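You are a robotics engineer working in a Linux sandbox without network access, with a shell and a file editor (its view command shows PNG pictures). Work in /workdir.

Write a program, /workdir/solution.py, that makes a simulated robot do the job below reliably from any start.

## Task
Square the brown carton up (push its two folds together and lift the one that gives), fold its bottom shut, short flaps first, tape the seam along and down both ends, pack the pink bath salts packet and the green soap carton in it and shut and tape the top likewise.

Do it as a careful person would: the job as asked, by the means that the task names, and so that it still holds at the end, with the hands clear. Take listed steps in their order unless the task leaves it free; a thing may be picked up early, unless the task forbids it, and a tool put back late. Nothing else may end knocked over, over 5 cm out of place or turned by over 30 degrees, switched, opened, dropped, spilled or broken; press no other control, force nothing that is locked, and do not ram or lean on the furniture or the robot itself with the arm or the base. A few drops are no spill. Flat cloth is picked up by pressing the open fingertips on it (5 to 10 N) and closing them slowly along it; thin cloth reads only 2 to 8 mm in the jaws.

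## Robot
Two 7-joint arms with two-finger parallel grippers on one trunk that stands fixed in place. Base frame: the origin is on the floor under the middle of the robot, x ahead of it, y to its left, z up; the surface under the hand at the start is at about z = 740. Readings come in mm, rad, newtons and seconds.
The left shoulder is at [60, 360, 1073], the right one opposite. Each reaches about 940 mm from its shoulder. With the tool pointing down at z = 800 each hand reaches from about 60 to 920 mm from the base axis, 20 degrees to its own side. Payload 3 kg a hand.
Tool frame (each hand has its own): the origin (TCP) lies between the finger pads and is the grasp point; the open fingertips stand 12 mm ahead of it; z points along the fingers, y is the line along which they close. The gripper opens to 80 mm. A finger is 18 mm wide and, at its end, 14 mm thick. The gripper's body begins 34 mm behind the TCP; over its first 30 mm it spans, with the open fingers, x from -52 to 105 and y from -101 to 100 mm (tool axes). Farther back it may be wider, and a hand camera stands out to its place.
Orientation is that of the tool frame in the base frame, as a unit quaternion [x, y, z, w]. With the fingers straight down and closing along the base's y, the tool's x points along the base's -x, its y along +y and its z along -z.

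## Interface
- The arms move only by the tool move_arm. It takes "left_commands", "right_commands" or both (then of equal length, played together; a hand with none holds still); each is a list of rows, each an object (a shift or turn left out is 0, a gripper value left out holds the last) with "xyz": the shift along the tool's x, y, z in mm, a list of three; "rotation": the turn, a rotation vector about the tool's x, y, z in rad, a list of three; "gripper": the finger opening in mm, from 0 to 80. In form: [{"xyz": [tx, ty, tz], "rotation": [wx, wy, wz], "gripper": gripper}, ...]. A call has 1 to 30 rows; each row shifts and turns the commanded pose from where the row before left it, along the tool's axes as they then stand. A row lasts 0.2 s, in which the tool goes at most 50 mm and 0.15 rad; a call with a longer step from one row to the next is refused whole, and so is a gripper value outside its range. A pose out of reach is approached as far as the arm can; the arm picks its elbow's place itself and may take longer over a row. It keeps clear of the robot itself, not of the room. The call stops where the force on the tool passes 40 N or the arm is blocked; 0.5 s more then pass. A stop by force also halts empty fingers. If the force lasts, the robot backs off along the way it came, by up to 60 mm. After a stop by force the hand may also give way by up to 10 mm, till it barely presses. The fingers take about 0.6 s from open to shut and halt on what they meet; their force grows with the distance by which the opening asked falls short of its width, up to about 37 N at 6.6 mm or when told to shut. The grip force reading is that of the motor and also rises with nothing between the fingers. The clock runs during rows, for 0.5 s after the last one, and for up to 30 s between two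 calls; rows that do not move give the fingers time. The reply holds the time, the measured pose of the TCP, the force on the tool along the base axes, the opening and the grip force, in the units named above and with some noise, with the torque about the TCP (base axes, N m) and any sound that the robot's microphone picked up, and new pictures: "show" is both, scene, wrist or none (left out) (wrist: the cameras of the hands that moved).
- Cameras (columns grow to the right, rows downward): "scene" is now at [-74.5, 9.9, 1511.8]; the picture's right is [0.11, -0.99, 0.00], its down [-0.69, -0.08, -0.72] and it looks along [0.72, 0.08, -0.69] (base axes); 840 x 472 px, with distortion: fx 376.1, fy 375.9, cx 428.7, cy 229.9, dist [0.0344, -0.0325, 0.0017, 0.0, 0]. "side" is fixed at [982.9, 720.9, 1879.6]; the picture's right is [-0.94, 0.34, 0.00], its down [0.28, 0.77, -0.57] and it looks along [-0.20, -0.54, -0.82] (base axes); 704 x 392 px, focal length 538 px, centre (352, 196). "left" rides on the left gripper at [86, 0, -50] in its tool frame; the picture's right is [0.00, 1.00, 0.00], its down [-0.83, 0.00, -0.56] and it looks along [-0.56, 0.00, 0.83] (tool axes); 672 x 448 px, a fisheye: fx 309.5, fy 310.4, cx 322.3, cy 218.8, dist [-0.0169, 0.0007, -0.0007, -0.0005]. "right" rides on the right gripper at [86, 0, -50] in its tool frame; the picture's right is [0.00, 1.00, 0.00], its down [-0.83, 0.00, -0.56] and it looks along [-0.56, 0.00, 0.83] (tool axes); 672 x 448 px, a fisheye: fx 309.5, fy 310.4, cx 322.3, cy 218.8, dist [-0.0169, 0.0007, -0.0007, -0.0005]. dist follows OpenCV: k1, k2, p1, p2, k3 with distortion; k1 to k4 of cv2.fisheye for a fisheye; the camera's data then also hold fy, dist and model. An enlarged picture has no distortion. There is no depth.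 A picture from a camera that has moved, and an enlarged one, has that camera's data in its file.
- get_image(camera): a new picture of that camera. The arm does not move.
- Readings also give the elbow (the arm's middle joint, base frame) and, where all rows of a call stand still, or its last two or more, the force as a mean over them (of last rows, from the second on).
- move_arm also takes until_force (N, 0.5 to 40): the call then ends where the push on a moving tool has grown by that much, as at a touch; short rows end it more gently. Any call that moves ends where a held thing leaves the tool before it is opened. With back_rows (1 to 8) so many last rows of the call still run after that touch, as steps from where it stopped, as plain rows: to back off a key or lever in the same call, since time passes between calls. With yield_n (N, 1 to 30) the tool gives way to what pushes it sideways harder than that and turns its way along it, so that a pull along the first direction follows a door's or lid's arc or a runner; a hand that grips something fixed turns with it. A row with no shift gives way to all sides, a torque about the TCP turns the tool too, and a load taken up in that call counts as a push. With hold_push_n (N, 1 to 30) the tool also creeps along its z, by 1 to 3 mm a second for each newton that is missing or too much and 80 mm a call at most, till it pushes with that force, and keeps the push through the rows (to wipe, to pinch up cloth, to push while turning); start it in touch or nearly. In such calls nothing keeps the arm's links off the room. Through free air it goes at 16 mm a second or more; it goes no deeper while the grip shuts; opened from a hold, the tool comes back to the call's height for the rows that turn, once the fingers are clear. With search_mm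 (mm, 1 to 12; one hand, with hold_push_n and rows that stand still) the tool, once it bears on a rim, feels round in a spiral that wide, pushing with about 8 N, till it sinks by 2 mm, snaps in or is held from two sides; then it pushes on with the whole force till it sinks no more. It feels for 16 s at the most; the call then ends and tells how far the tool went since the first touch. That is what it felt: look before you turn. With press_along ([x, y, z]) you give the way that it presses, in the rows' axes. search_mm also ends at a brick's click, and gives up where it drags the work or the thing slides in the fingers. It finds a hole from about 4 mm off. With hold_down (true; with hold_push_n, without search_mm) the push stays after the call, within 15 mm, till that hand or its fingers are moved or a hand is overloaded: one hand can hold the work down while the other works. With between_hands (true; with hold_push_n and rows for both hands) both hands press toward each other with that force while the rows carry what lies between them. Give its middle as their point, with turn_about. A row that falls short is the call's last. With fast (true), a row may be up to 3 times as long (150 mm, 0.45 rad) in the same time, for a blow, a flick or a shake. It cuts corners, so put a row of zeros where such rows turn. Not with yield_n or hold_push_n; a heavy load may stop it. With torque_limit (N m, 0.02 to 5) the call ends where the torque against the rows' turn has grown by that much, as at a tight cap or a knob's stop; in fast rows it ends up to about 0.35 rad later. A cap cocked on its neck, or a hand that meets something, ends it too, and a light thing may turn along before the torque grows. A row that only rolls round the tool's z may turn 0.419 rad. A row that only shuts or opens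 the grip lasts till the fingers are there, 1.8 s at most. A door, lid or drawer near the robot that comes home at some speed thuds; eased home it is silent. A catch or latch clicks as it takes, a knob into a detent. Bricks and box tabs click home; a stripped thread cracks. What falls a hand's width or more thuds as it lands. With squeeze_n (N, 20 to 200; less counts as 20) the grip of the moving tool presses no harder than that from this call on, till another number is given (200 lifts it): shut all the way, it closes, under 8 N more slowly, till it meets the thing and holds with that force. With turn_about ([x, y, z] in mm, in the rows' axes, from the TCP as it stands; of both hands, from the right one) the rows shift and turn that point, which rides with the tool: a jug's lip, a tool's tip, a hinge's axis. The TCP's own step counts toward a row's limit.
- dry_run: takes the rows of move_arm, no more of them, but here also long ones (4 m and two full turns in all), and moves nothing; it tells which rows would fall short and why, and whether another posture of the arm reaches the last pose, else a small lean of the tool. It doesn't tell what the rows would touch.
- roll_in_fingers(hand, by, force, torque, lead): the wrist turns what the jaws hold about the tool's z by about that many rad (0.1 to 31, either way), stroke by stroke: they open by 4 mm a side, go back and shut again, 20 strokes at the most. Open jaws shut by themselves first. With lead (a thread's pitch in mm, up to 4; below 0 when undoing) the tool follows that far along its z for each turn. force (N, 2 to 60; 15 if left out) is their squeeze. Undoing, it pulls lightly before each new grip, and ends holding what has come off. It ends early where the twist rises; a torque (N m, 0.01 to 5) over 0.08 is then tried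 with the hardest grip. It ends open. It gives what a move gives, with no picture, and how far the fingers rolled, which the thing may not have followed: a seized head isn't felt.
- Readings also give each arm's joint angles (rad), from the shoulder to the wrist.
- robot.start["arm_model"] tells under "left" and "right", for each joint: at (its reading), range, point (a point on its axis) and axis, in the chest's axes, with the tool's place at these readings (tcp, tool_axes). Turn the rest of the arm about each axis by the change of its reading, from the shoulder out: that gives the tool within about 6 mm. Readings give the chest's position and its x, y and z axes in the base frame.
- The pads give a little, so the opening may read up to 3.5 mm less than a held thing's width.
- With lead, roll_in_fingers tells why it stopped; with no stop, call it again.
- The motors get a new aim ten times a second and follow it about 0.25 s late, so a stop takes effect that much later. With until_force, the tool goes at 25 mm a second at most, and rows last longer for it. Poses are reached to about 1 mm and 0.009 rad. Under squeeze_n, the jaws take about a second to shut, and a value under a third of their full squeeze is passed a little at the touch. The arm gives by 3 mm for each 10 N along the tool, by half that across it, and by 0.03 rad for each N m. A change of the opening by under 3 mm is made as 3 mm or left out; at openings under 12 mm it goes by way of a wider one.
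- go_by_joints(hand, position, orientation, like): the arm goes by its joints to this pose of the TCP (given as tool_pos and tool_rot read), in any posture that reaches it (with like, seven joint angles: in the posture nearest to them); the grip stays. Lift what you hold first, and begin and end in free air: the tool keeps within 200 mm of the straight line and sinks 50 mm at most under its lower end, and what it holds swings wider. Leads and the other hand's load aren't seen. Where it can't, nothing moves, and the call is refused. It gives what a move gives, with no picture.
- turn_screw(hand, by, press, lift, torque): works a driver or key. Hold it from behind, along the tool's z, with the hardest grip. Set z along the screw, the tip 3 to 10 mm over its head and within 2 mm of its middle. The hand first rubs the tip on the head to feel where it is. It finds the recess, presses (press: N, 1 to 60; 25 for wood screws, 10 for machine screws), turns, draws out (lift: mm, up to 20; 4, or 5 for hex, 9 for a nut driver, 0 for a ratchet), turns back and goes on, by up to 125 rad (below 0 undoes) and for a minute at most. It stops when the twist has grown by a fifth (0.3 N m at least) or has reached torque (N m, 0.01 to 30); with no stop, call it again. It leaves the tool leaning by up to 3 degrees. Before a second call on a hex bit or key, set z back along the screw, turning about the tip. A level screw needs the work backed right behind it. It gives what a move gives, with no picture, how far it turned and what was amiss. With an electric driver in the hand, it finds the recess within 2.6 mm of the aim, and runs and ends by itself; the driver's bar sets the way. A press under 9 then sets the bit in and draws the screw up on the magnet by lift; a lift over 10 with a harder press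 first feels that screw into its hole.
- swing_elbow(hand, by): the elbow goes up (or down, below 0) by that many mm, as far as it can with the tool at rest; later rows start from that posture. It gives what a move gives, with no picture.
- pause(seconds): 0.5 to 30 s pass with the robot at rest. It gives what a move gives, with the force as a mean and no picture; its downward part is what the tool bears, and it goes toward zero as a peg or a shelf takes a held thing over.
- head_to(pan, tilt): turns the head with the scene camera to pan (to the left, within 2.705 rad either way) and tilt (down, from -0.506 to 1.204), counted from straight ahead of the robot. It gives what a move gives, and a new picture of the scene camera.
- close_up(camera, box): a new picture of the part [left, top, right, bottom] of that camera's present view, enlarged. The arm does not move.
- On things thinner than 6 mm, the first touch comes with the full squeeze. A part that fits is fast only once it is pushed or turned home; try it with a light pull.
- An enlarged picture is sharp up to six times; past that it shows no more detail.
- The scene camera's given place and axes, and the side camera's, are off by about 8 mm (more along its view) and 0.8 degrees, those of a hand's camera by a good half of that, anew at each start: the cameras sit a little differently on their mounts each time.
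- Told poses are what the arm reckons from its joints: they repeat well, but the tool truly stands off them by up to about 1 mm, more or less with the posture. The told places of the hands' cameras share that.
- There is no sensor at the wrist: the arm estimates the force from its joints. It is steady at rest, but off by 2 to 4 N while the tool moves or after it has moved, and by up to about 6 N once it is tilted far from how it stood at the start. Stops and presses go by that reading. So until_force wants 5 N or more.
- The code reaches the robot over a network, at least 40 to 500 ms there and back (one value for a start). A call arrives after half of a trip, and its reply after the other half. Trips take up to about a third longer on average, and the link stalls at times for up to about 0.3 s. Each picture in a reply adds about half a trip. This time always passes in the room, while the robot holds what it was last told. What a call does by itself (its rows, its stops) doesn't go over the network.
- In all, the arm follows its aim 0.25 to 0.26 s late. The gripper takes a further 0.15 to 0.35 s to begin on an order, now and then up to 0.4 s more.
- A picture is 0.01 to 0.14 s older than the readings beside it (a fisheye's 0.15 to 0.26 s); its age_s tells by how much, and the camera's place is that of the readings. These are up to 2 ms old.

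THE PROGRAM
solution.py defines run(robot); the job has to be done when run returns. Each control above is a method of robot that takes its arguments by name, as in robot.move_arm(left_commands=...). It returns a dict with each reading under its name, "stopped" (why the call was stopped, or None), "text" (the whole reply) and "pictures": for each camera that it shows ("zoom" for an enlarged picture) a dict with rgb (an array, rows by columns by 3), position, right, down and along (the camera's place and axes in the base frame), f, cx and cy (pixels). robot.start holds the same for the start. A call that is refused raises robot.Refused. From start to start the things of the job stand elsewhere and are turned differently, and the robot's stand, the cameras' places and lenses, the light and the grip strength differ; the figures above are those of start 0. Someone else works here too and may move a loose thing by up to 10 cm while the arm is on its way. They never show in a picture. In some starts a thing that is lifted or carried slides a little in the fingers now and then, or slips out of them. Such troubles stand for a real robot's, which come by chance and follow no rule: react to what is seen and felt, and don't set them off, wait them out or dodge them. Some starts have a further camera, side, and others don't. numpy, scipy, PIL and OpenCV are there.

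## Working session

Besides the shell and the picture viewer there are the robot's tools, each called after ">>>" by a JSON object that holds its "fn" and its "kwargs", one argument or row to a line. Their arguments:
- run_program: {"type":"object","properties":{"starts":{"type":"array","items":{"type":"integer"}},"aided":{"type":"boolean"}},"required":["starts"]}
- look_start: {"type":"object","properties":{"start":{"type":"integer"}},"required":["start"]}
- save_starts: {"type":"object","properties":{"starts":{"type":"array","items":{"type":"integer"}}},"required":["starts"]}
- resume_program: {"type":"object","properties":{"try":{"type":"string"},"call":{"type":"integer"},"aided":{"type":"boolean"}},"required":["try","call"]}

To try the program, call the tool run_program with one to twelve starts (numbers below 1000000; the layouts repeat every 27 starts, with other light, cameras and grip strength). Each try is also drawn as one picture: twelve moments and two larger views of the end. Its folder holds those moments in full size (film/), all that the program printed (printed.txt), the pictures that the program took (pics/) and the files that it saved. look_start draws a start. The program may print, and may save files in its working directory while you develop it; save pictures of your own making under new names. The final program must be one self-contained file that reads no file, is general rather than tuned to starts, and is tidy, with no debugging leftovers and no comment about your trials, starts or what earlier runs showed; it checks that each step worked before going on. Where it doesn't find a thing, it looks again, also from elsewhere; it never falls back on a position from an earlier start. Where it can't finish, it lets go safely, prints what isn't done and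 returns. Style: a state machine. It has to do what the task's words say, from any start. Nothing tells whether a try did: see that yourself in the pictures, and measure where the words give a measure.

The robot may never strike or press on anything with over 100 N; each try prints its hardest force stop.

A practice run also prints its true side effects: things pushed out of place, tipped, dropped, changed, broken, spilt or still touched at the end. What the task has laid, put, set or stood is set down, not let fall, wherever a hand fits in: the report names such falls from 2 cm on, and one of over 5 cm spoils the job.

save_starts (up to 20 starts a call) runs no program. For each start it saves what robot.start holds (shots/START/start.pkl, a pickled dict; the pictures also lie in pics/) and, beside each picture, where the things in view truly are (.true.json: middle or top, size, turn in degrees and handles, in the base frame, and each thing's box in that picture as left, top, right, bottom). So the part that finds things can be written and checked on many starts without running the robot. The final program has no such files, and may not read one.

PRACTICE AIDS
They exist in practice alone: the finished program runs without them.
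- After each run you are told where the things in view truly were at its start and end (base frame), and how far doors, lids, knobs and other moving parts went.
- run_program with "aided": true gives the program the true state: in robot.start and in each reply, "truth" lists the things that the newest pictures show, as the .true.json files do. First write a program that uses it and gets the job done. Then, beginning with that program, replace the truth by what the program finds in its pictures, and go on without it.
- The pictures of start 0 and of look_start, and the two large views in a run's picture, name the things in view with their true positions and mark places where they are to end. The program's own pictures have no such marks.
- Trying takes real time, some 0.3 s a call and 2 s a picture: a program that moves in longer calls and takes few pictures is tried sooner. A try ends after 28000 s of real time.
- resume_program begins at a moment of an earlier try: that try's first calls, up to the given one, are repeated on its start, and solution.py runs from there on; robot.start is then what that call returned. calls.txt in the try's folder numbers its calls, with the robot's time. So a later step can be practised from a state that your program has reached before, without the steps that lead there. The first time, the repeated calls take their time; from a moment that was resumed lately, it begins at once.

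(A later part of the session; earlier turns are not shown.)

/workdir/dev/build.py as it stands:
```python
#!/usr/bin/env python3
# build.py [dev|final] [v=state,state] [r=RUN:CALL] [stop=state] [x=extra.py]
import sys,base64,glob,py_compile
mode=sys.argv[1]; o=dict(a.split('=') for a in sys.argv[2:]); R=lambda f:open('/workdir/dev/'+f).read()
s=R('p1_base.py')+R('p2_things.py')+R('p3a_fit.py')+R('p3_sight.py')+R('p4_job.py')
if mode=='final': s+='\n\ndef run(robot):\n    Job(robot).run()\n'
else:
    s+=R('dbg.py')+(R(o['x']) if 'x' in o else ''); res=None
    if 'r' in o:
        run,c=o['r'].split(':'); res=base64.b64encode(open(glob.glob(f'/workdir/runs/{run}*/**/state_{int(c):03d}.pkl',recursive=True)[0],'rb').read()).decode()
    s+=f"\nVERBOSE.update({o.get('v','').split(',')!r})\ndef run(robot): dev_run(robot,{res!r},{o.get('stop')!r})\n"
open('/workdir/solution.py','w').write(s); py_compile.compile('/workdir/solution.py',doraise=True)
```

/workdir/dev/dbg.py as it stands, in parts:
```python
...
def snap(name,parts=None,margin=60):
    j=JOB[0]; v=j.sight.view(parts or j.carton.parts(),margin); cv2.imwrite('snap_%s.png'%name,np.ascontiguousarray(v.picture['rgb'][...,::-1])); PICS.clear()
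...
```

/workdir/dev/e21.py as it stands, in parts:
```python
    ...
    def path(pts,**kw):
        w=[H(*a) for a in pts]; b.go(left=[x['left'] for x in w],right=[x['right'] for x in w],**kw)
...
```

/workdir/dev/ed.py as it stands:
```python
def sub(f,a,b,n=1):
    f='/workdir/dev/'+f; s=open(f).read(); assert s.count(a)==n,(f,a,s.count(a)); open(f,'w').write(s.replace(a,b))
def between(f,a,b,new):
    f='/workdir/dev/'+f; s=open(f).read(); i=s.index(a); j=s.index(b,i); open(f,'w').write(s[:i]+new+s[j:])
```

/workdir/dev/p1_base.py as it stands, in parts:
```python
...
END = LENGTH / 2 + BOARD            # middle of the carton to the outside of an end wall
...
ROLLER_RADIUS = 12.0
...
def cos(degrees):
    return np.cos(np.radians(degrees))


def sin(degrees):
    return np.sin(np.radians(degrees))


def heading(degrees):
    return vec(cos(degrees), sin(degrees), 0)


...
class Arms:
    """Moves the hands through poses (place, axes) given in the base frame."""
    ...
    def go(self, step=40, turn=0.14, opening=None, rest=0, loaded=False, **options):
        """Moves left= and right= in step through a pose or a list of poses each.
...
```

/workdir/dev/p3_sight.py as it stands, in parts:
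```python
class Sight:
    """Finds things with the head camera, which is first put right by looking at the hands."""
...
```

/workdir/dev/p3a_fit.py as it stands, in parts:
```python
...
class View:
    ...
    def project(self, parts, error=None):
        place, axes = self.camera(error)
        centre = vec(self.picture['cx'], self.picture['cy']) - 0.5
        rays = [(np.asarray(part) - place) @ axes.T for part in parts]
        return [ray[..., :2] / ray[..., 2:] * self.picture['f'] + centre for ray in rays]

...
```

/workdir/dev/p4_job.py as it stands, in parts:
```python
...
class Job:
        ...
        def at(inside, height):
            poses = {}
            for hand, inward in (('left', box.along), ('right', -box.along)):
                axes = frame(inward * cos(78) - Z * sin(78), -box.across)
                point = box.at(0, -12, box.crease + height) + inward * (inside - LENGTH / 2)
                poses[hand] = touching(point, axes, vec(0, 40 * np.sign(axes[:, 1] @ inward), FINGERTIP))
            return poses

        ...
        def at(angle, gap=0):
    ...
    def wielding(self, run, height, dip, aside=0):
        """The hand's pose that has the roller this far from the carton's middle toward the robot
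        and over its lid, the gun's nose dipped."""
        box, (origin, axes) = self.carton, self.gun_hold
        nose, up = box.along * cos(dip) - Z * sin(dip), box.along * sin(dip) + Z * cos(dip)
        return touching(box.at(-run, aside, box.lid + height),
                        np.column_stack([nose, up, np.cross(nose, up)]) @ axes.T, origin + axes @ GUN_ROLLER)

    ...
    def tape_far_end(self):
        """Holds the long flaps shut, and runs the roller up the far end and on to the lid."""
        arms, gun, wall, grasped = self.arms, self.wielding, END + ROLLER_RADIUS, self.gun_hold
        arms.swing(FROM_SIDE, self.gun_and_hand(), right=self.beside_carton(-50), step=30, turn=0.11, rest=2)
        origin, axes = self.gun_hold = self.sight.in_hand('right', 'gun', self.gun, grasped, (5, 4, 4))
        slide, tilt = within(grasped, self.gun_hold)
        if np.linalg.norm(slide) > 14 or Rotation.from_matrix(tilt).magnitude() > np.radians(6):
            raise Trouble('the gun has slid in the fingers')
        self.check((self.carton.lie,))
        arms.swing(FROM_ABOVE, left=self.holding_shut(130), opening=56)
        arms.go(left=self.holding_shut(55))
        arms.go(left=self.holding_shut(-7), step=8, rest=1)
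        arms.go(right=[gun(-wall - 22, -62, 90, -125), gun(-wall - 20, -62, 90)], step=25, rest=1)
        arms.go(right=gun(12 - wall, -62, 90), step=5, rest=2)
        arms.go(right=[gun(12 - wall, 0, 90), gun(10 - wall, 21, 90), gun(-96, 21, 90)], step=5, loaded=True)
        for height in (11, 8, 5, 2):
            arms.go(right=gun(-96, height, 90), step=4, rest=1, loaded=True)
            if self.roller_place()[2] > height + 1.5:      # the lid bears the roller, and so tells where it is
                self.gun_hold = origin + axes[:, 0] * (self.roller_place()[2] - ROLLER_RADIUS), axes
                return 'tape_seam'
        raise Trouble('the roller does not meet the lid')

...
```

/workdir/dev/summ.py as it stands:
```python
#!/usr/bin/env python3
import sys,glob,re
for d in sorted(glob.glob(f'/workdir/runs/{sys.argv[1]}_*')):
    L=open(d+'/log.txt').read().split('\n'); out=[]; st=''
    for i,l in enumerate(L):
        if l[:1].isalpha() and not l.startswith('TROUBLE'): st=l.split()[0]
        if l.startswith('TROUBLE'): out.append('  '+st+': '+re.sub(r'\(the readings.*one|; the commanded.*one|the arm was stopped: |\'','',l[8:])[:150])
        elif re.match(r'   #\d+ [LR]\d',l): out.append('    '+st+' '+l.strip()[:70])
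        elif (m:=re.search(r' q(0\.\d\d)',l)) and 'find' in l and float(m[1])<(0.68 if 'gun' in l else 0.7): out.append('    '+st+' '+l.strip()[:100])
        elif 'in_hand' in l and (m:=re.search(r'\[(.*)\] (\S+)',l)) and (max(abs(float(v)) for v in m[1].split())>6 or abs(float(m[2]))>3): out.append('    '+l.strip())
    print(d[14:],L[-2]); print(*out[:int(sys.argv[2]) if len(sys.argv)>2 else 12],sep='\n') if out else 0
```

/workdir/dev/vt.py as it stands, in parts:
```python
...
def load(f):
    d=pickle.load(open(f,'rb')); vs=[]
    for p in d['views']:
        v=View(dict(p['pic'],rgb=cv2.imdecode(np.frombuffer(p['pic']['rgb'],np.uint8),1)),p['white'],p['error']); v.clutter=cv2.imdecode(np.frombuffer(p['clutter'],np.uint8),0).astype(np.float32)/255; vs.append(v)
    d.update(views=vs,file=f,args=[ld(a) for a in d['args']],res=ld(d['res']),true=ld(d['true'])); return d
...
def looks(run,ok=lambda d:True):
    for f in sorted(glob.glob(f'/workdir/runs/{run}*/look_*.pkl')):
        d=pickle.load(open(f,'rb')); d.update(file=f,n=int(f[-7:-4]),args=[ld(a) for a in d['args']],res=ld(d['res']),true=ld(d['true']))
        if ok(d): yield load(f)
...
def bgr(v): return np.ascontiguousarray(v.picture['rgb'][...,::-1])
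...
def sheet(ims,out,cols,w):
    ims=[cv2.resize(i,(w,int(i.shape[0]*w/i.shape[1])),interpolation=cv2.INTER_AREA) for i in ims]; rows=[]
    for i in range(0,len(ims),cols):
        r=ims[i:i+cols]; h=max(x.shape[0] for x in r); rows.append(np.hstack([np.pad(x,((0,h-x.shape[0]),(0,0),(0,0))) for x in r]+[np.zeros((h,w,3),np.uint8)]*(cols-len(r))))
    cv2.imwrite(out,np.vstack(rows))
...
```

```bash
cd /workdir/dev; ./summ.py 059 8; grep -n "tape " ../runs/059_start16/log.txt | head; cat > /tmp/a.py <<'E'
import sys; sys.path.insert(0,'/workdir/dev')
from vt import *
ims=[]
for run in ('059_start16','059_start17'):
  for d in list(looks(run,lambda d:d['kind']=='tape'))[:1]:
    box=d['args'][0]
    for v in d['views']:
        im=bgr(v)
        for start,way,L in ((box.at(END,z=box.lid),-Z,90),(box.at(-END,z=box.lid),-Z,90),(box.at(-END,z=box.lid),box.along,213)):
            if (v is d['views'][1])!=(start@box.along>box.at()@box.along): continue
            for aside in (-45,-9,9,45):
                for p in v.project([start+np.outer(np.arange(4,L,4),way)+box.across*aside])[0]: cv2.circle(im,tuple(int(x) for x in p),1,(255,255,0),-1)
        ims.append(im)
    print(run,d['res'])
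sheet(ims,'/tmp/o.png',2,700)
E
python3 /tmp/a.py
```

```text
059_start1 END #368 t803
    clear_space #47 L628,170,840 F-0,-2,0 o42 stopped in row 6 (left hand): the held t
  clear_space: the held thing has slipped out of the fingers #47 [clear_space:953, put_aside:1014, swing:269]
    square #90 L646,49,753 F-3,26,4 o50 R646,-325,779 F1,-28,5 o50
    return_gun #335 R596,-360,937 F3,-2,-2 o0 stopped in row 9 (right hand): the held
  return_gun: the held thing has slipped out of the fingers #335 [return_gun:1364, swing:269, go:238]
    check_tape #349 find gun 638,-281 y-68.1 q0.61 views3
    tidy_up #357 find gun 638,-281 y-68.2 q0.61
059_start12 END #338 t773
    square #74 L643,37,753 F-2,27,5 o50 R640,-338,779 F-1,-28,4 o50
059_start16 END #500 t1093
    square #73 L667,37,753 F-4,27,5 o50 R664,-337,779 F1,-28,2 o50
    return_gun #160 R716,-534,768 F0,0,-0 o22 stopped in row 5 (right hand): the forc
    tape_far_end #336 R737,-484,860 F2,-1,-0 o0 stopped in row 5 (right hand): the held
  tape_far_end: the held thing has slipped out of the fingers #336 [tape_far_end:1308, swing:269, go:238]
    check_tape #345 find gun 764,-507 y-17.2 q0.58
    take_gun #353 find gun 764,-507 y-17.2 q0.59
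    return_gun #387 R645,-365,952 F2,0,-1 o0 stopped in row 8 (right hand): the held 
  return_gun: the held thing has slipped out of the fingers #387 [return_gun:1364, swing:269, go:238]
059_start17 END #348 t712
    clear_space #28 L553,117,784 F-1,1,2 o72 stopped in row 5 (left hand): the force o
  clear_space: stopped in row 5 (left hand): the force on the tool changed by as much as was asked; the commanded pose now lies on the rows line, as far along as the
    square #84 L652,3,753 F-0,26,4 o50 R623,-371,778 F-3,-28,3 o50
059_start18 END #358 t743
    square #74 L564,35,753 F-0,30,8 o50 R554,-340,779 F0,-32,4 o50
    #132 in_hand gun [ 3.2  0.  23.9] 0.4 q0.72
  tape_far_end: the gun has slid in the fingers #132 [tape_far_end:1312]
059_start19 END #338 t708
    square #75 L674,107,753 F-2,26,3 o50 R673,-268,779 F-1,-26,3 o50
42:cut_tape #152 t322
45:check_tape #163 t350
48:   #173 tape (64.0, 213.0, 4.0)
57:cut_tape #203 t443
59:check_tape #214 t471
62:   #224 tape (64.0, 213.0, 4.0)
71:cut_tape #254 t563
74:check_tape #266 t594
77:   #276 tape (62.0, 213.0, 4.0)
86:cut_tape #306 t686
059_start16 (64.0, 213.0, 4.0)
059_start17 (64.0, 213.0, 50.0)
```

View /tmp/o.png

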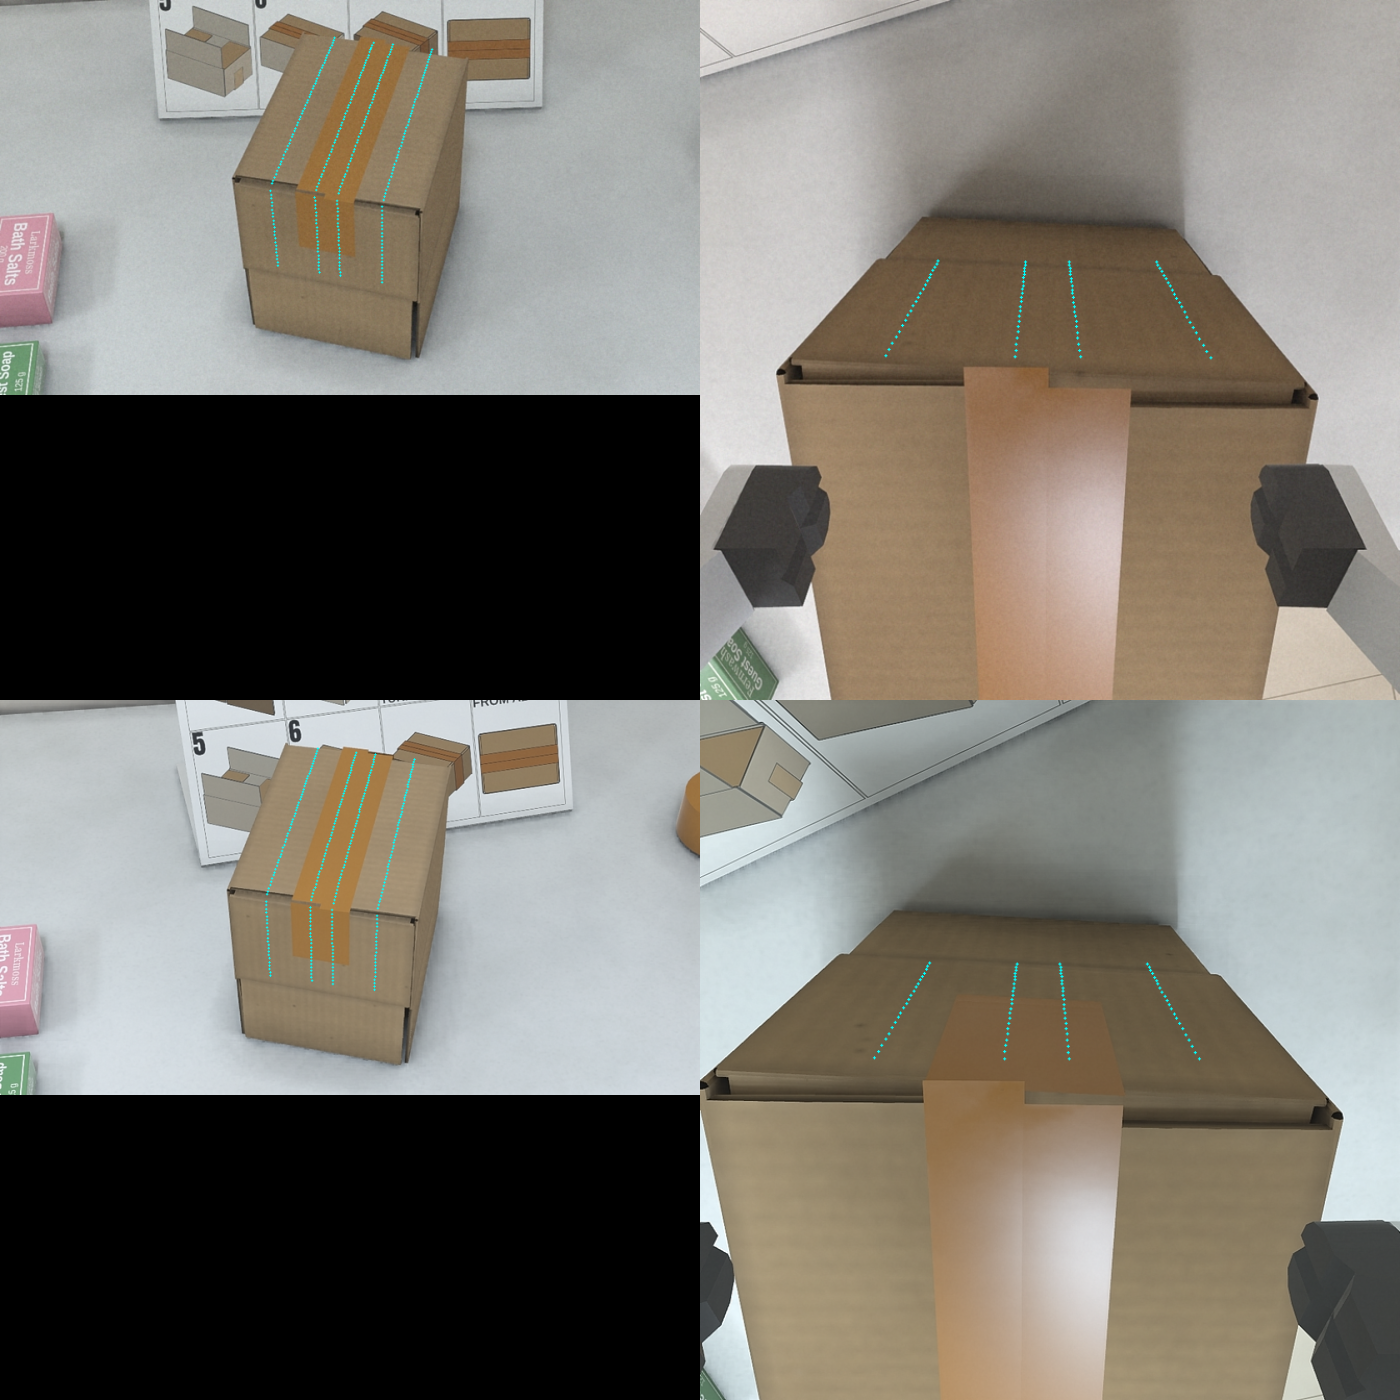

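```bash
cd /workdir/dev; sed -n 1,62p ../runs/059_start16/log.txt | cut -c1-170 | sed -n '1,6p;28,62p'; echo; grep -A4 "^tape_far_end" ../runs/059_start17/log.txt | cut -c1-170; grep -h "in_hand gun" ../runs/059*/log.txt
```

```text
survey #0 t0
   rejoint right
   calibrate [ 4.1  5.  -1.5  0.  -0.1 -0.5] q0.94
   #14 find carton 662,-125 y-75.1 flat c90 L0,0 S0,0 q1.00 views3 | d 0.8,-0.1,-0.1
   #17 find gun 755,-522 y-6.4 q0.72 views2 
   #20 find pink 798,136 y-53.3 105,52,42 q1.00 views2 | d 1.3,-0.1,-0.3
   #93 find carton 624,-77 y-89.2 down c90 L0,3 S0,1 q1.00  | d 2.7,-1.0,-0.2 c90 L-99,-99 S-99,-99
   #102 find carton 624,-79 y-89.2 down c89 L-2,3 S85,85 q0.92  | d 2.4,-2.2,-0.2 c90 L-99,-99 S-99,-99
fold_long #102 t200
   #104 find carton 624,-79 y-89.2 down c89 L-2,3 S85,85 q0.93  | d 2.4,-2.2,-0.2 c90 L-99,-99 S-99,-99
   #113 find carton 683,-77 y-19.5 down c87 L-3,1 S85,85 q0.98  | d 5.6,-1.7,0.5 c90 L-99,-99 S-99,-99
   #122 find carton 685,-73 y-18.8 down c87 L45,43 S85,84 q0.93  | d 4.6,-2.5,0.2 c90 L-99,-99 S-99,-99
take_gun #122 t249
   #124 find gun 755,-522 y-6.4 q0.71  
tape_far_end #129 t263
   #131 in_hand gun [3.  0.  0.3] 0.7 q0.57
   #133 find carton 684,-73 y-18.8 down c87 L45,43 S85,85 q0.94  | d 1.2,-1.3,0.2 c87 L43,44 S92,90
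tape_seam #140 t291
   #145 glimpse carton 684,-73 y-18.8 down c87 L90,90 S90,90 q0.96  | d 1.7,-0.8,0.2 c87 L90,90 S92,90
tape_near_end #150 t316
cut_tape #152 t322
return_gun #157 t334
   #160 R716,-534,768 F0,0,-0 o22 stopped in row 5 (right hand): the force on the tool changed by as much as was asked; the comma
check_tape #163 t350
   #165 find carton 686,-74 y-18.2 down c87 L90,90 S90,90 q0.98  | d 4.8,-1.5,0.8 c90 L-99,-99 S-99,-99
   #167 find gun 757,-520 y-6.3 q0.73  
   #173 tape (64.0, 213.0, 4.0)
take_gun #173 t369
   #175 find gun 757,-520 y-6.3 q0.71  
tape_far_end #180 t382
   #182 in_hand gun [3.9 0.  1.7] -0.2 q0.69
   #184 find carton 686,-74 y-18.2 down c87 L90,90 S90,90 q0.98  | d 1.6,-0.4,0.8 c87 L90,90 S92,90
tape_seam #191 t411
   #196 glimpse carton 684,-74 y-18.3 down c87 L90,90 S90,90 q0.92  | d 1.4,0.1,0.7 c88 L90,90 S92,90
tape_near_end #201 t437
cut_tape #203 t443
return_gun #208 t455
check_tape #214 t471
   #216 find carton 686,-76 y-17.3 down c87 L90,90 S90,90 q0.96  | d 4.9,-1.6,0.7 c90 L-99,-99 S-99,-99
   #218 find gun 763,-521 y-6.1 q0.73  
   #224 tape (64.0, 213.0, 4.0)

tape_far_end #140 t257
   #142 in_hand gun [ 5.9 -0.  -3. ] -1.4 q0.59
   #144 find carton 685,-109 y-18.7 down c87 L44,43 S85,85 q0.99  | d 1.6,-0.9,0.3 c87 L44,43 S90,92
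tape_seam #151 t286
   #156 glimpse carton 684,-109 y-18.6 down c87 L90,90 S90,90 q0.89  | d 2.0,-1.0,0.4 c88 L90,90 S90,92
--
tape_far_end #302 t611
   #304 in_hand gun [ 5.6  0.  -1.2] -1.0 q0.71
   #306 find carton 678,-114 y-19.7 up c92 L43,42 S85,85 q0.87  | d -0.8,-1.4,0.3 c88 L44,43 S91,91
tape_seam #313 t639
   #318 glimpse carton 678,-114 y-19.7 up c92 L90,90 S90,90 q0.73  | d -0.9,-0.9,0.3 c88 L90,90 S91,91
   #148 in_hand gun [2.  0.  0.3] -0.6 q0.69
   #308 in_hand gun [ 1.8  0.  -0.2] -0.7 q0.67
   #132 in_hand gun [3.1 0.  0.3] -0.5 q0.69
   #294 in_hand gun [ 4.3 -0.  -0. ] -0.1 q0.69
   #131 in_hand gun [3.  0.  0.3] 0.7 q0.57
   #182 in_hand gun [3.9 0.  1.7] -0.2 q0.69
   #233 in_hand gun [ 2.3 -0.  -2.9] 1.3 q0.54
   #285 in_hand gun [ 2.7  0.  -1. ] -0.7 q0.69
   #360 in_hand gun [ 3.   0.  -2.1] -1.3 q0.57
   #416 in_hand gun [ 2.2  0.  -1.7] -1.0 q0.57
   #142 in_hand gun [ 5.9 -0.  -3. ] -1.4 q0.59
   #304 in_hand gun [ 5.6  0.  -1.2] -1.0 q0.71
   #132 in_hand gun [ 3.2  0.  23.9] 0.4 q0.72
   #154 in_hand gun [ 1.3 -0.   2.4] -0.1 q0.68
   #314 in_hand gun [ 1.3 -0.   1.4] 0.3 q0.69
   #133 in_hand gun [4.  0.  0.4] -0.1 q0.70
   #294 in_hand gun [ 4.1  0.  -0.6] -0.2 q0.70
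```

```bash
cd /workdir/dev; cat > x6.py <<'E'

_go=Arms.go
def go2(self,**k):
    if STATE[0]=='tape_far_end' and isinstance(k.get('right'),list) and len(k['right'])==3:
        a,b,c=k.pop('right'); j=JOB[0]; wall=END+ROLLER_RADIUS
        snap('pressed',margin=120)
        for h in (-50,-35,-20,-5): _go(self,right=j.wielding(12-wall,h,90),**k)
        return _go(self,right=[a,b,c],**k)
    return _go(self,**k)
Arms.go=go2
E
./build.py dev v=tape_far_end r=059_start16:129 stop=tape_seam x=x6.py; ls ../runs/059_start16 | head -20; sed -n 125,135p ../runs/059_start16/calls.txt | cut -c1-150
```

```text
calls.txt
film
film.png
log.txt
look_010.pkl
look_014.pkl
look_017.pkl
look_020.pkl
look_023.pkl
look_025.pkl
look_039.pkl
look_041.pkl
look_055.pkl
look_057.pkl
look_059.pkl
look_067.pkl
look_083.pkl
look_093.pkl
look_102.pkl
look_104.pkl
125 254.2 s move_arm
126 256.0 s move_arm
127 259.0 s move_arm
128 260.9 s move_arm
129 263.2 s move_arm
130 268.4 s move_arm
131 268.8 s close_up
132 269.4 s close_up
133 270.1 s get_image
134 274.1 s move_arm
135 275.4 s move_arm
```

>>> {"fn": "resume_program", "kwargs": {
  "try": "059_start16",
  "call": 129,
  "aided": true
}}

```text
start 16: the program ran to its end; ended at 304 s after 30 calls; force stops 0; side effects: carton back bottom is still touched; carton front bottom is still touched; tape gun is still touched; picture: runs/060_start16/film.png
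truly, at the start (base frame, mm): brown carton middle [642.0, -52.0, 742.0], turned -75.0 degrees; pink bath salts packet middle [797.0, 136.0, 761.0], turned 127.0 degrees; brown carton inside top [599.0, -64.0, 818.0], turned -75.0 degrees; green soap carton middle [593.0, 172.0, 756.0], turned 41.0 degrees; brown carton back wall middle [681.0, -197.0, 751.0], turned to 178.0 degrees (shut 90.0, open 0.0); brown carton back bottom flap middle [596.0, -220.0, 751.0], turned to 0.0 degrees (shut 90.0, open 0.0); brown carton right wall middle [689.0, -226.0, 744.0], turned to 2.0 degrees (shut 90.0, open 0.0); brown carton right bottom flap middle [607.0, -248.0, 744.0], turned to -0.0 degrees (shut 90.0, open 0.0); brown carton back top flap middle [767.0, -174.0, 751.0], turned to 0.0 degrees (shut 90.0, open 0.0); brown carton right top flap middle [771.0, -204.0, 744.0], turned to -0.0 degrees (shut 90.0, open 0.0); brown carton left wall middle [635.0, -23.0, 748.0], turned to 2.0 degrees (shut 90.0, open 0.0); brown carton left top flap middle [717.0, -1.0, 748.0], turned to 0.0 degrees (shut 90.0, open 0.0); brown carton front bottom flap middle [557.0, -75.0, 742.0], turned to 0.0 degrees (shut 90.0, open 0.0); brown carton left bottom flap middle [553.0, -45.0, 748.0], turned to 0.0 degrees (shut 90.0, open 0.0); brown carton front top flap middle [728.0, -29.0, 742.0], turned to 0.0 degrees (shut 90.0, open 0.0); red tape gun middle [753.0, -522.0, 769.0], turned -6.0 degrees
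truly, at the end (base frame, mm): brown carton middle [654.0, -145.0, 866.0], turned -19.0 degrees; pink bath salts packet middle [688.0, 238.0, 761.0], turned -180.0 degrees; brown carton inside top [679.0, -72.0, 911.0], turned -19.0 degrees; green soap carton middle [543.0, 239.0, 756.0], turned 1.0 degrees; brown carton front bottom flap middle [666.0, -109.0, 917.0], turned to 90.4 degrees (shut 90.0, open 0.0); brown carton back bottom flap middle [698.0, -38.0, 917.0], turned to 90.3 degrees (shut 90.0, open 0.0); brown carton left bottom flap middle [617.0, -52.0, 912.0], turned to 92.1 degrees (shut 90.0, open 0.0); red tape gun middle [826.0, -119.0, 1072.0], turned 90.0 degrees; brown carton right bottom flap middle [748.0, -94.0, 913.0], turned to 90.4 degrees (shut 90.0, open 0.0); brown carton back wall middle [711.0, -2.0, 866.0], turned to 92.6 degrees (shut 90.0, open 0.0); brown carton left wall middle [581.0, -38.0, 866.0], turned to 87.4 degrees (shut 90.0, open 0.0); brown carton right wall middle [783.0, -108.0, 866.0], turned to 87.4 degrees (shut 90.0, open 0.0); brown carton front top flap middle [654.0, -144.0, 778.0], turned to 0.6 degrees (shut 90.0, open 0.0); brown carton back top flap middle [710.0, -2.0, 778.0], turned to 0.6 degrees (shut 90.0, open 0.0); brown carton left top flap middle [581.0, -38.0, 781.0], turned to 0.0 degrees (shut 90.0, open 0.0); brown carton right top flap middle [783.0, -109.0, 781.0], turned to -0.0 degrees (shut 90.0, open 0.0)
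truly, parts that move: brown carton back wall turns from 90 (shut) to 0 (open) degrees: 178 at the start, 45 to 178 on the way, 92.6 at the end; brown carton back bottom flap turns from 90 (shut) to 0 (open) degrees: 0 at the start, 0 to 90.3 on the way, 90.3 at the end; brown carton right wall turns from 90 (shut) to 0 (open) degrees: 2 at the start, 2 to 135 on the way, 87.4 at the end; brown carton right bottom flap turns from 90 (shut) to 0 (open) degrees: -0 at the start, -0 to 156.3 on the way, 90.4 at the end; brown carton back top flap turns from 90 (shut) to 0 (open) degrees: 0 at the start, 0 to 1.7 on the way, 0.6 at the end; brown carton right top flap turns from 90 (shut) to 0 (open) degrees: -0 at the start, -0 to -0 on the way, -0 at the end; brown carton left wall turns from 90 (shut) to 0 (open) degrees: 2 at the start, 2 to 135 on the way, 87.4 at the end; brown carton left top flap turns from 90 (shut) to 0 (open) degrees: 0 at the start, 0 to 0 on the way, 0 at the end
The carton is packed, and taped at the bottom and the top.
```

```bash
cd /workdir/dev; cat ../runs/060_start16/log.txt | cut -c1-170
```

```text
tape_far_end #131 t266
   #132 R638,-277,983 F1,-1,-6 o22  | box 655,-143,866 -19.0  roller [ -51.5 -209.8 -117.5] Fr 1,-0,-6
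   #134 in_hand gun [3.  0.  1.1] 1.2 q0.64
   #136 find carton 684,-73 y-18.8 down c87 L45,43 S85,84 q0.96  | d 1.3,-1.3,0.2 c87 L43,44 S92,90
   #137 L663,-66,1062 F-2,1,1 o56  | box 655,-143,866 -19.0  roller [ -50.1 -206.2 -115.3] Fr 2,-0,-5
   #139 L664,-65,988 F-2,1,0 o56  | box 655,-143,866 -19.0  roller [ -50.  -205.6 -114.7] Fr 0,0,-5
   #141 L664,-67,932 F-0,1,12 o55  | box 654,-145,866 -19.0  roller [ -49.9 -205.9 -114.7] Fr 0,0,-5
   #143 R851,-126,1034 F1,1,-5 o22  | box 654,-145,866 -19.0  roller [-139.8    0.4  -63.1] Fr 0,1,-5
   #145 R822,-118,1036 F5,-1,-5 o22  | box 654,-145,866 -19.0  roller [-114.5   -1.2  -61.5] Fr 5,0,-5
   #148 R822,-118,1047 F5,-1,-6 o22  | box 654,-145,866 -19.0  roller [-114.1   -1.2  -50.5] Fr 5,0,-6
   #150 R822,-118,1063 F5,-1,-4 o22  | box 654,-145,866 -19.0  roller [-114.    -0.8  -34.6] Fr 5,0,-4
   #152 R823,-117,1078 F4,-2,-5 o22  | box 654,-145,866 -19.0  roller [-114.2   -0.5  -19.9] Fr 4,-0,-5
   #154 R823,-118,1092 F3,-2,-6 o22  | box 654,-145,866 -19.0  roller [-113.9   -1.2   -5.1] Fr 3,-1,-6
   #156 R810,-112,1119 F1,0,-5 o22  | box 654,-145,866 -19.0  roller [-96.6   0.7  21.8] Fr 1,0,-5
   #158 R810,-112,1110 F1,-0,3 o22  | box 654,-145,866 -19.0  roller [-96.1   0.4  13.5] Fr 1,0,3
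END #159 t304
```

View /workdir/runs/060_start16/snap_pressed.png

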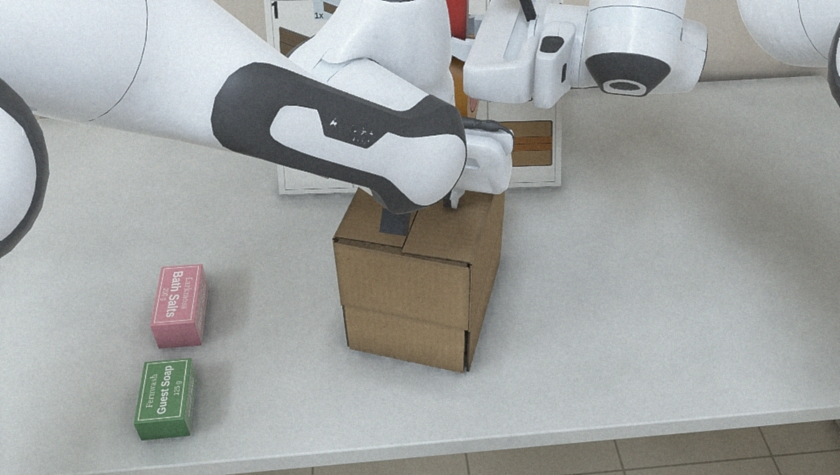

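```bash
cd /workdir/dev; python3 - <<'E'
from ed import *
sub('p4_job.py',"""        arms.go(right=gun(12 - wall, -62, 90), step=5, rest=2)
        arms.go(right=[gun(12 - wall, 0, 90), gun(10 - wall, 21, 90), gun(-96, 21, 90)], step=5, loaded=True)""",
"""        arms.go(right=gun(20 - wall, -62, 90), step=5, rest=2)
        arms.go(right=[gun(20 - wall, -10, 90), gun(14 - wall, 5, 90), gun(10 - wall, 21, 90), gun(-96, 21, 90)], step=5, loaded=True)""")
E
cat > x6.py <<'E'

_go=Arms.go
def go2(self,**k):
    if STATE[0]=='tape_far_end' and isinstance(k.get('right'),list) and len(k['right'])==4:
        ways=k.pop('right'); j=JOB[0]; wall=END+ROLLER_RADIUS
        for h in (-45,-28): _go(self,right=j.wielding(20-wall,h,90),**k)
        for w in ways: _go(self,right=w,**k)
        return
    return _go(self,**k)
Arms.go=go2
_t=Sight.tape
def t2(s,b):
    _t(s,b); raise SystemExit
Sight.tape=t2
E
./build.py dev v=tape_far_end r=059_start16:129 x=x6.py
```

```text
(no output)
```

>>> {"fn": "resume_program", "kwargs": {
  "try": "059_start16",
  "call": 129,
  "aided": true
}}

```text
start 16: the program ran to its end; ended at 384 s after 64 calls; force stops 0; side effects: none; picture: runs/061_start16/film.png
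truly, at the start (base frame, mm): brown carton middle [642.0, -52.0, 742.0], turned -75.0 degrees; pink bath salts packet middle [797.0, 136.0, 761.0], turned 127.0 degrees; brown carton inside top [599.0, -64.0, 818.0], turned -75.0 degrees; green soap carton middle [593.0, 172.0, 756.0], turned 41.0 degrees; brown carton back wall middle [681.0, -197.0, 751.0], turned to 178.0 degrees (shut 90.0, open 0.0); brown carton back bottom flap middle [596.0, -220.0, 751.0], turned to 0.0 degrees (shut 90.0, open 0.0); brown carton right wall middle [689.0, -226.0, 744.0], turned to 2.0 degrees (shut 90.0, open 0.0); brown carton right bottom flap middle [607.0, -248.0, 744.0], turned to -0.0 degrees (shut 90.0, open 0.0); brown carton back top flap middle [767.0, -174.0, 751.0], turned to 0.0 degrees (shut 90.0, open 0.0); brown carton right top flap middle [771.0, -204.0, 744.0], turned to -0.0 degrees (shut 90.0, open 0.0); brown carton left wall middle [635.0, -23.0, 748.0], turned to 2.0 degrees (shut 90.0, open 0.0); brown carton left top flap middle [717.0, -1.0, 748.0], turned to 0.0 degrees (shut 90.0, open 0.0); brown carton front bottom flap middle [557.0, -75.0, 742.0], turned to 0.0 degrees (shut 90.0, open 0.0); brown carton left bottom flap middle [553.0, -45.0, 748.0], turned to 0.0 degrees (shut 90.0, open 0.0); brown carton front top flap middle [728.0, -29.0, 742.0], turned to 0.0 degrees (shut 90.0, open 0.0); red tape gun middle [753.0, -522.0, 769.0], turned -6.0 degrees
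truly, at the end (base frame, mm): brown carton middle [656.0, -146.0, 866.0], turned -19.0 degrees; pink bath salts packet middle [688.0, 238.0, 761.0], turned -180.0 degrees; brown carton inside top [681.0, -74.0, 911.0], turned -19.0 degrees; green soap carton middle [543.0, 239.0, 756.0], turned 1.0 degrees
truly, parts that move: brown carton back wall turns from 90 (shut) to 0 (open) degrees: 178 at the start, 92.6 to 178 on the way, 92.6 at the end; brown carton back bottom flap turns from 90 (shut) to 0 (open) degrees: 0 at the start, 0 to 90.4 on the way, 90.3 at the end; brown carton right wall turns from 90 (shut) to 0 (open) degrees: 2 at the start, 2 to 87.4 on the way, 87.4 at the end; brown carton right bottom flap turns from 90 (shut) to 0 (open) degrees: -0 at the start, -0 to 90.5 on the way, 90.4 at the end; brown carton back top flap turns from 90 (shut) to 0 (open) degrees: 0 at the start, -0.2 to 1.6 on the way, 0.5 at the end; brown carton right top flap turns from 90 (shut) to 0 (open) degrees: -0 at the start, -0 to -0 on the way, -0 at the end; brown carton left wall turns from 90 (shut) to 0 (open) degrees: 2 at the start, 2 to 87.4 on the way, 87.4 at the end; brown carton left top flap turns from 90 (shut) to 0 (open) degrees: 0 at the start, 0 to 0 on the way, 0 at the end
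```

```bash
cd /workdir/dev; cat ../runs/061_start16/log.txt | cut -c1-170
```

```text
tape_far_end #131 t266
   #132 R638,-276,982 F0,-0,-6 o22  | box 655,-143,866 -19.0  roller [ -50.9 -210.  -118.4] Fr 0,-0,-6
   #134 in_hand gun [ 2.9 -0.   1. ] 1.0 q0.63
   #136 find carton 684,-73 y-18.8 down c87 L45,43 S85,84 q0.95  | d 1.3,-1.3,0.2 c87 L43,44 S92,90
   #137 L664,-66,1062 F-1,1,1 o56  | box 655,-143,866 -19.0  roller [ -49.9 -206.6 -115. ] Fr 2,-0,-5
   #139 L664,-65,988 F-2,0,1 o56  | box 655,-143,866 -19.0  roller [ -50.2 -206.9 -115.1] Fr 0,0,-5
   #141 L663,-67,932 F-3,0,11 o54  | box 654,-145,866 -19.0  roller [ -50.1 -206.9 -115. ] Fr 1,0,-5
   #143 R851,-127,1035 F0,1,-5 o22  | box 654,-145,866 -19.0  roller [-141.1   -0.7  -62.2] Fr 0,1,-5
   #145 R814,-116,1035 F5,-2,-4 o23  | box 654,-145,866 -19.0  roller [-105.2   -0.3  -62.2] Fr 6,0,-4
   #147 R815,-116,1052 F5,-2,-6 o23  | box 654,-145,866 -19.0  roller [-104.7   -0.3  -45.6] Fr 5,-0,-5
   #149 R814,-116,1068 F4,-2,-6 o23  | box 654,-145,866 -19.0  roller [-104.7   -0.8  -29.4] Fr 5,-0,-6
   #151 R814,-116,1087 F4,-2,-4 o23  | box 654,-145,866 -19.0  roller [-104.8   -0.7  -10.3] Fr 5,-1,-4
   #153 R820,-116,1102 F2,-0,-4 o23  | box 654,-145,866 -19.0  roller [-107.4    0.7    4.9] Fr 2,0,-4
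   #155 R823,-118,1118 F1,-0,-6 o22  | box 654,-145,866 -19.0  roller [-109.7    0.1   20.8] Fr 1,-0,-5
   #157 R810,-113,1118 F3,-0,-5 o22  | box 654,-145,866 -19.0  roller [-95.8   0.5  20.8] Fr 3,0,-5
   #159 R809,-113,1111 F3,-1,4 o22  | box 654,-145,866 -19.0  roller [-94.9   0.6  14.7] Fr 3,0,4
tape_seam #160 t305
   #165 glimpse carton 684,-74 y-18.8 down c87 L90,90 S90,90 q0.94  | d 2.0,-1.1,0.2 c87 L90,90 S92,90
tape_near_end #170 t330
cut_tape #172 t336
return_gun #177 t349
check_tape #183 t365
   #185 find carton 686,-75 y-18.3 down c87 L90,90 S90,90 q0.96  | d 4.9,-1.7,0.7 c90 L-99,-99 S-99,-99
   #187 find gun 803,-526 y-6.4 q0.71  
   #193 tape (64.0, 213.0, 48.0)
```

```bash
cd /workdir/dev; python3 - <<'E'
from ed import *
sub('p4_job.py',"""        nose, up = box.along * cos(dip) - Z * sin(dip), box.along * sin(dip) + Z * cos(dip)
""","""        ahead = heading(box.yaw + box.corner - 90)      # square to the end walls
        nose, up = ahead * cos(dip) - Z * sin(dip), ahead * sin(dip) + Z * cos(dip)
""")
sub('p4_job.py',"gun(20 - wall, -62, 90)","gun(12 - wall, -62, 90)")
sub('p4_job.py',"gun(20 - wall, -10, 90), gun(14 - wall, 5, 90)","gun(12 - wall, -10, 90), gun(12 - wall, 5, 90)")
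E
sed -i 's/20-wall/12-wall/' x6.py
./build.py dev v=tape_far_end r=059_start16:129 x=x6.py
```

```text
(no output)
```

>>> {"fn": "resume_program", "kwargs": {
  "try": "059_start16",
  "call": 129
}}

```text
start 16: the program ran to its end; ended at 375 s after 47 calls; force stops 0; side effects: none; picture: runs/062_start16/film.png
truly, at the start (base frame, mm): brown carton middle [642.0, -52.0, 742.0], turned -75.0 degrees; pink bath salts packet middle [797.0, 136.0, 761.0], turned 127.0 degrees; brown carton inside top [599.0, -64.0, 818.0], turned -75.0 degrees; green soap carton middle [593.0, 172.0, 756.0], turned 41.0 degrees; brown carton back wall middle [681.0, -197.0, 751.0], turned to 178.0 degrees (shut 90.0, open 0.0); brown carton back bottom flap middle [596.0, -220.0, 751.0], turned to 0.0 degrees (shut 90.0, open 0.0); brown carton right wall middle [689.0, -226.0, 744.0], turned to 2.0 degrees (shut 90.0, open 0.0); brown carton right bottom flap middle [607.0, -248.0, 744.0], turned to -0.0 degrees (shut 90.0, open 0.0); brown carton back top flap middle [767.0, -174.0, 751.0], turned to 0.0 degrees (shut 90.0, open 0.0); brown carton right top flap middle [771.0, -204.0, 744.0], turned to -0.0 degrees (shut 90.0, open 0.0); brown carton left wall middle [635.0, -23.0, 748.0], turned to 2.0 degrees (shut 90.0, open 0.0); brown carton left top flap middle [717.0, -1.0, 748.0], turned to 0.0 degrees (shut 90.0, open 0.0); brown carton front bottom flap middle [557.0, -75.0, 742.0], turned to 0.0 degrees (shut 90.0, open 0.0); brown carton left bottom flap middle [553.0, -45.0, 748.0], turned to 0.0 degrees (shut 90.0, open 0.0); brown carton front top flap middle [728.0, -29.0, 742.0], turned to 0.0 degrees (shut 90.0, open 0.0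); red tape gun middle [753.0, -522.0, 769.0], turned -6.0 degrees
truly, at the end (base frame, mm): brown carton middle [655.0, -145.0, 866.0], turned -19.0 degrees; pink bath salts packet middle [688.0, 238.0, 761.0], turned -180.0 degrees; brown carton inside top [680.0, -73.0, 911.0], turned -19.0 degrees; green soap carton middle [543.0, 239.0, 756.0], turned 1.0 degrees
truly, parts that move: brown carton back wall turns from 90 (shut) to 0 (open) degrees: 178 at the start, 92.6 to 178 on the way, 92.6 at the end; brown carton back bottom flap turns from 90 (shut) to 0 (open) degrees: 0 at the start, 0 to 90.4 on the way, 90.4 at the end; brown carton right wall turns from 90 (shut) to 0 (open) degrees: 2 at the start, 2 to 87.4 on the way, 87.4 at the end; brown carton right bottom flap turns from 90 (shut) to 0 (open) degrees: -0 at the start, -0 to 90.5 on the way, 90.5 at the end; brown carton back top flap turns from 90 (shut) to 0 (open) degrees: 0 at the start, 0 to 1.6 on the way, 0.4 at the end; brown carton right top flap turns from 90 (shut) to 0 (open) degrees: -0 at the start, -0 to -0 on the way, -0 at the end; brown carton left wall turns from 90 (shut) to 0 (open) degrees: 2 at the start, 2 to 87.4 on the way, 87.4 at the end; brown carton left top flap turns from 90 (shut) to 0 (open) degrees: 0 at the start, 0 to 0 on the way, 0 at the end
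```

```bash
cd /workdir/dev; cat ../runs/062_start16/log.txt | cut -c1-170
```

```text
tape_far_end #131 t266
   #132 R638,-275,982 F0,-0,-6 o22 
   #133 in_hand gun [3.3 0.  2.5] 1.8 q0.69
   #134 find carton 684,-73 y-18.8 down c87 L45,43 S85,84 q0.96  
   #135 L663,-66,1062 F-2,0,1 o56 
   #136 L664,-66,987 F-2,0,1 o56 
   #137 L664,-67,933 F-4,1,12 o55 
   #138 R849,-128,1035 F2,1,-5 o22 
   #139 R821,-121,1035 F6,-0,-5 o22 
   #140 R821,-121,1052 F4,-1,-6 o22 
   #141 R821,-121,1068 F4,-1,-6 o22 
   #142 R821,-120,1086 F4,-1,-6 o22 
   #143 R820,-119,1103 F3,0,-4 o22 
   #144 R822,-119,1118 F1,-1,-5 o22 
   #145 R809,-116,1117 F2,-0,-4 o22 
   #146 R809,-115,1110 F-0,-0,3 o22 
tape_seam #146 t298
   #150 glimpse carton 684,-73 y-18.7 down c87 L90,90 S90,90 q0.94  
tape_near_end #155 t323
cut_tape #157 t330
return_gun #162 t342
check_tape #168 t358
   #169 find carton 685,-74 y-18.4 down c87 L90,92 S90,90 q0.95  
   #170 find gun 757,-521 y-6.2 q0.71  
   #176 tape (64.0, 213.0, 4.0)
```

```bash
cd /workdir/dev; cat > /tmp/a.py <<'E'
import pickle,glob
for run in sorted(glob.glob('/workdir/runs/05[3-9]_*')):
    g=[];t=[]
    for f in sorted(glob.glob(run+'/look_*.pkl')):
        d=pickle.load(open(f,'rb'))
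        if d['kind']=='in_hand' and d['args'][1]=='gun': g.append((round(d['readings']['right_grip_force']),round(d['readings']['right_opening'],1)))
        if d['kind']=='tape' and d['res']: t.append((int(d['res'][0]),int(d['res'][2])))
    if t: print(run[14:],g[:1],t)
E
python3 /tmp/a.py
```

```text
053_start0 [(37, 22.0)] [(62, 58), (90, 90)]
053_start11 [(43, 21.9)] [(62, 72), (90, 90)]
053_start13 [(26, 22.1)] [(62, 58), (90, 90)]
053_start2 [(40, 21.8)] [(62, 50), (90, 90)]
053_start5 [(28, 21.9)] [(62, 62), (90, 90)]
053_start7 [(38, 21.8)] [(62, 50), (90, 90)]
057_start14 [(34, 21.8)] [(62, 62), (90, 90)]
057_start18 [(45, 21.9)] [(62, 62), (90, 90)]
057_start3 [(44, 21.8)] [(62, 42), (90, 90)]
057_start8 [(43, 21.9)] [(62, 72), (90, 90)]
057_start9 [(40, 21.8)] [(62, 52), (90, 90)]
059_start1 [(42, 21.8)] [(62, 68), (90, 90)]
059_start12 [(33, 22.0)] [(62, 58), (90, 90)]
059_start16 [(22, 21.8)] [(64, 4), (64, 4), (62, 4), (64, 4), (62, 4), (64, 4), (62, 4), (64, 4)]
059_start17 [(39, 22.0)] [(64, 50), (90, 90)]
059_start18 [(45, 21.8)] [(62, 62), (90, 90)]
059_start19 [(32, 21.9)] [(62, 58), (90, 90)]
```

```bash
cd /workdir/dev; cat > /tmp/a.py <<'E'
import sys; sys.path.insert(0,'/workdir/dev')
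from vt import *
ims=[]
for run in ('057_start3','057_start8','061_start16','053_start2','057_start14','059_start1'):
  for d in list(looks(run,lambda d:d['kind']=='tape'))[:1]:
    box=d['args'][0]; v=d['views'][1]; im=bgr(v)
    for dz in (0,-50,-103):
        for p in v.project([box.at(END,z=box.lid+dz)+np.outer(np.arange(-75,76,5),box.across)])[0]: cv2.circle(im,tuple(int(x) for x in p),1,(255,255,0),-1)
    im=im[80:400].copy(); cv2.putText(im,run+' %d'%d['res'][2],(5,25),0,0.8,(0,0,255),2); ims.append(im)
sheet(ims,'/tmp/o.png',3,500)
E
python3 /tmp/a.py
```

```text
(no output)
```

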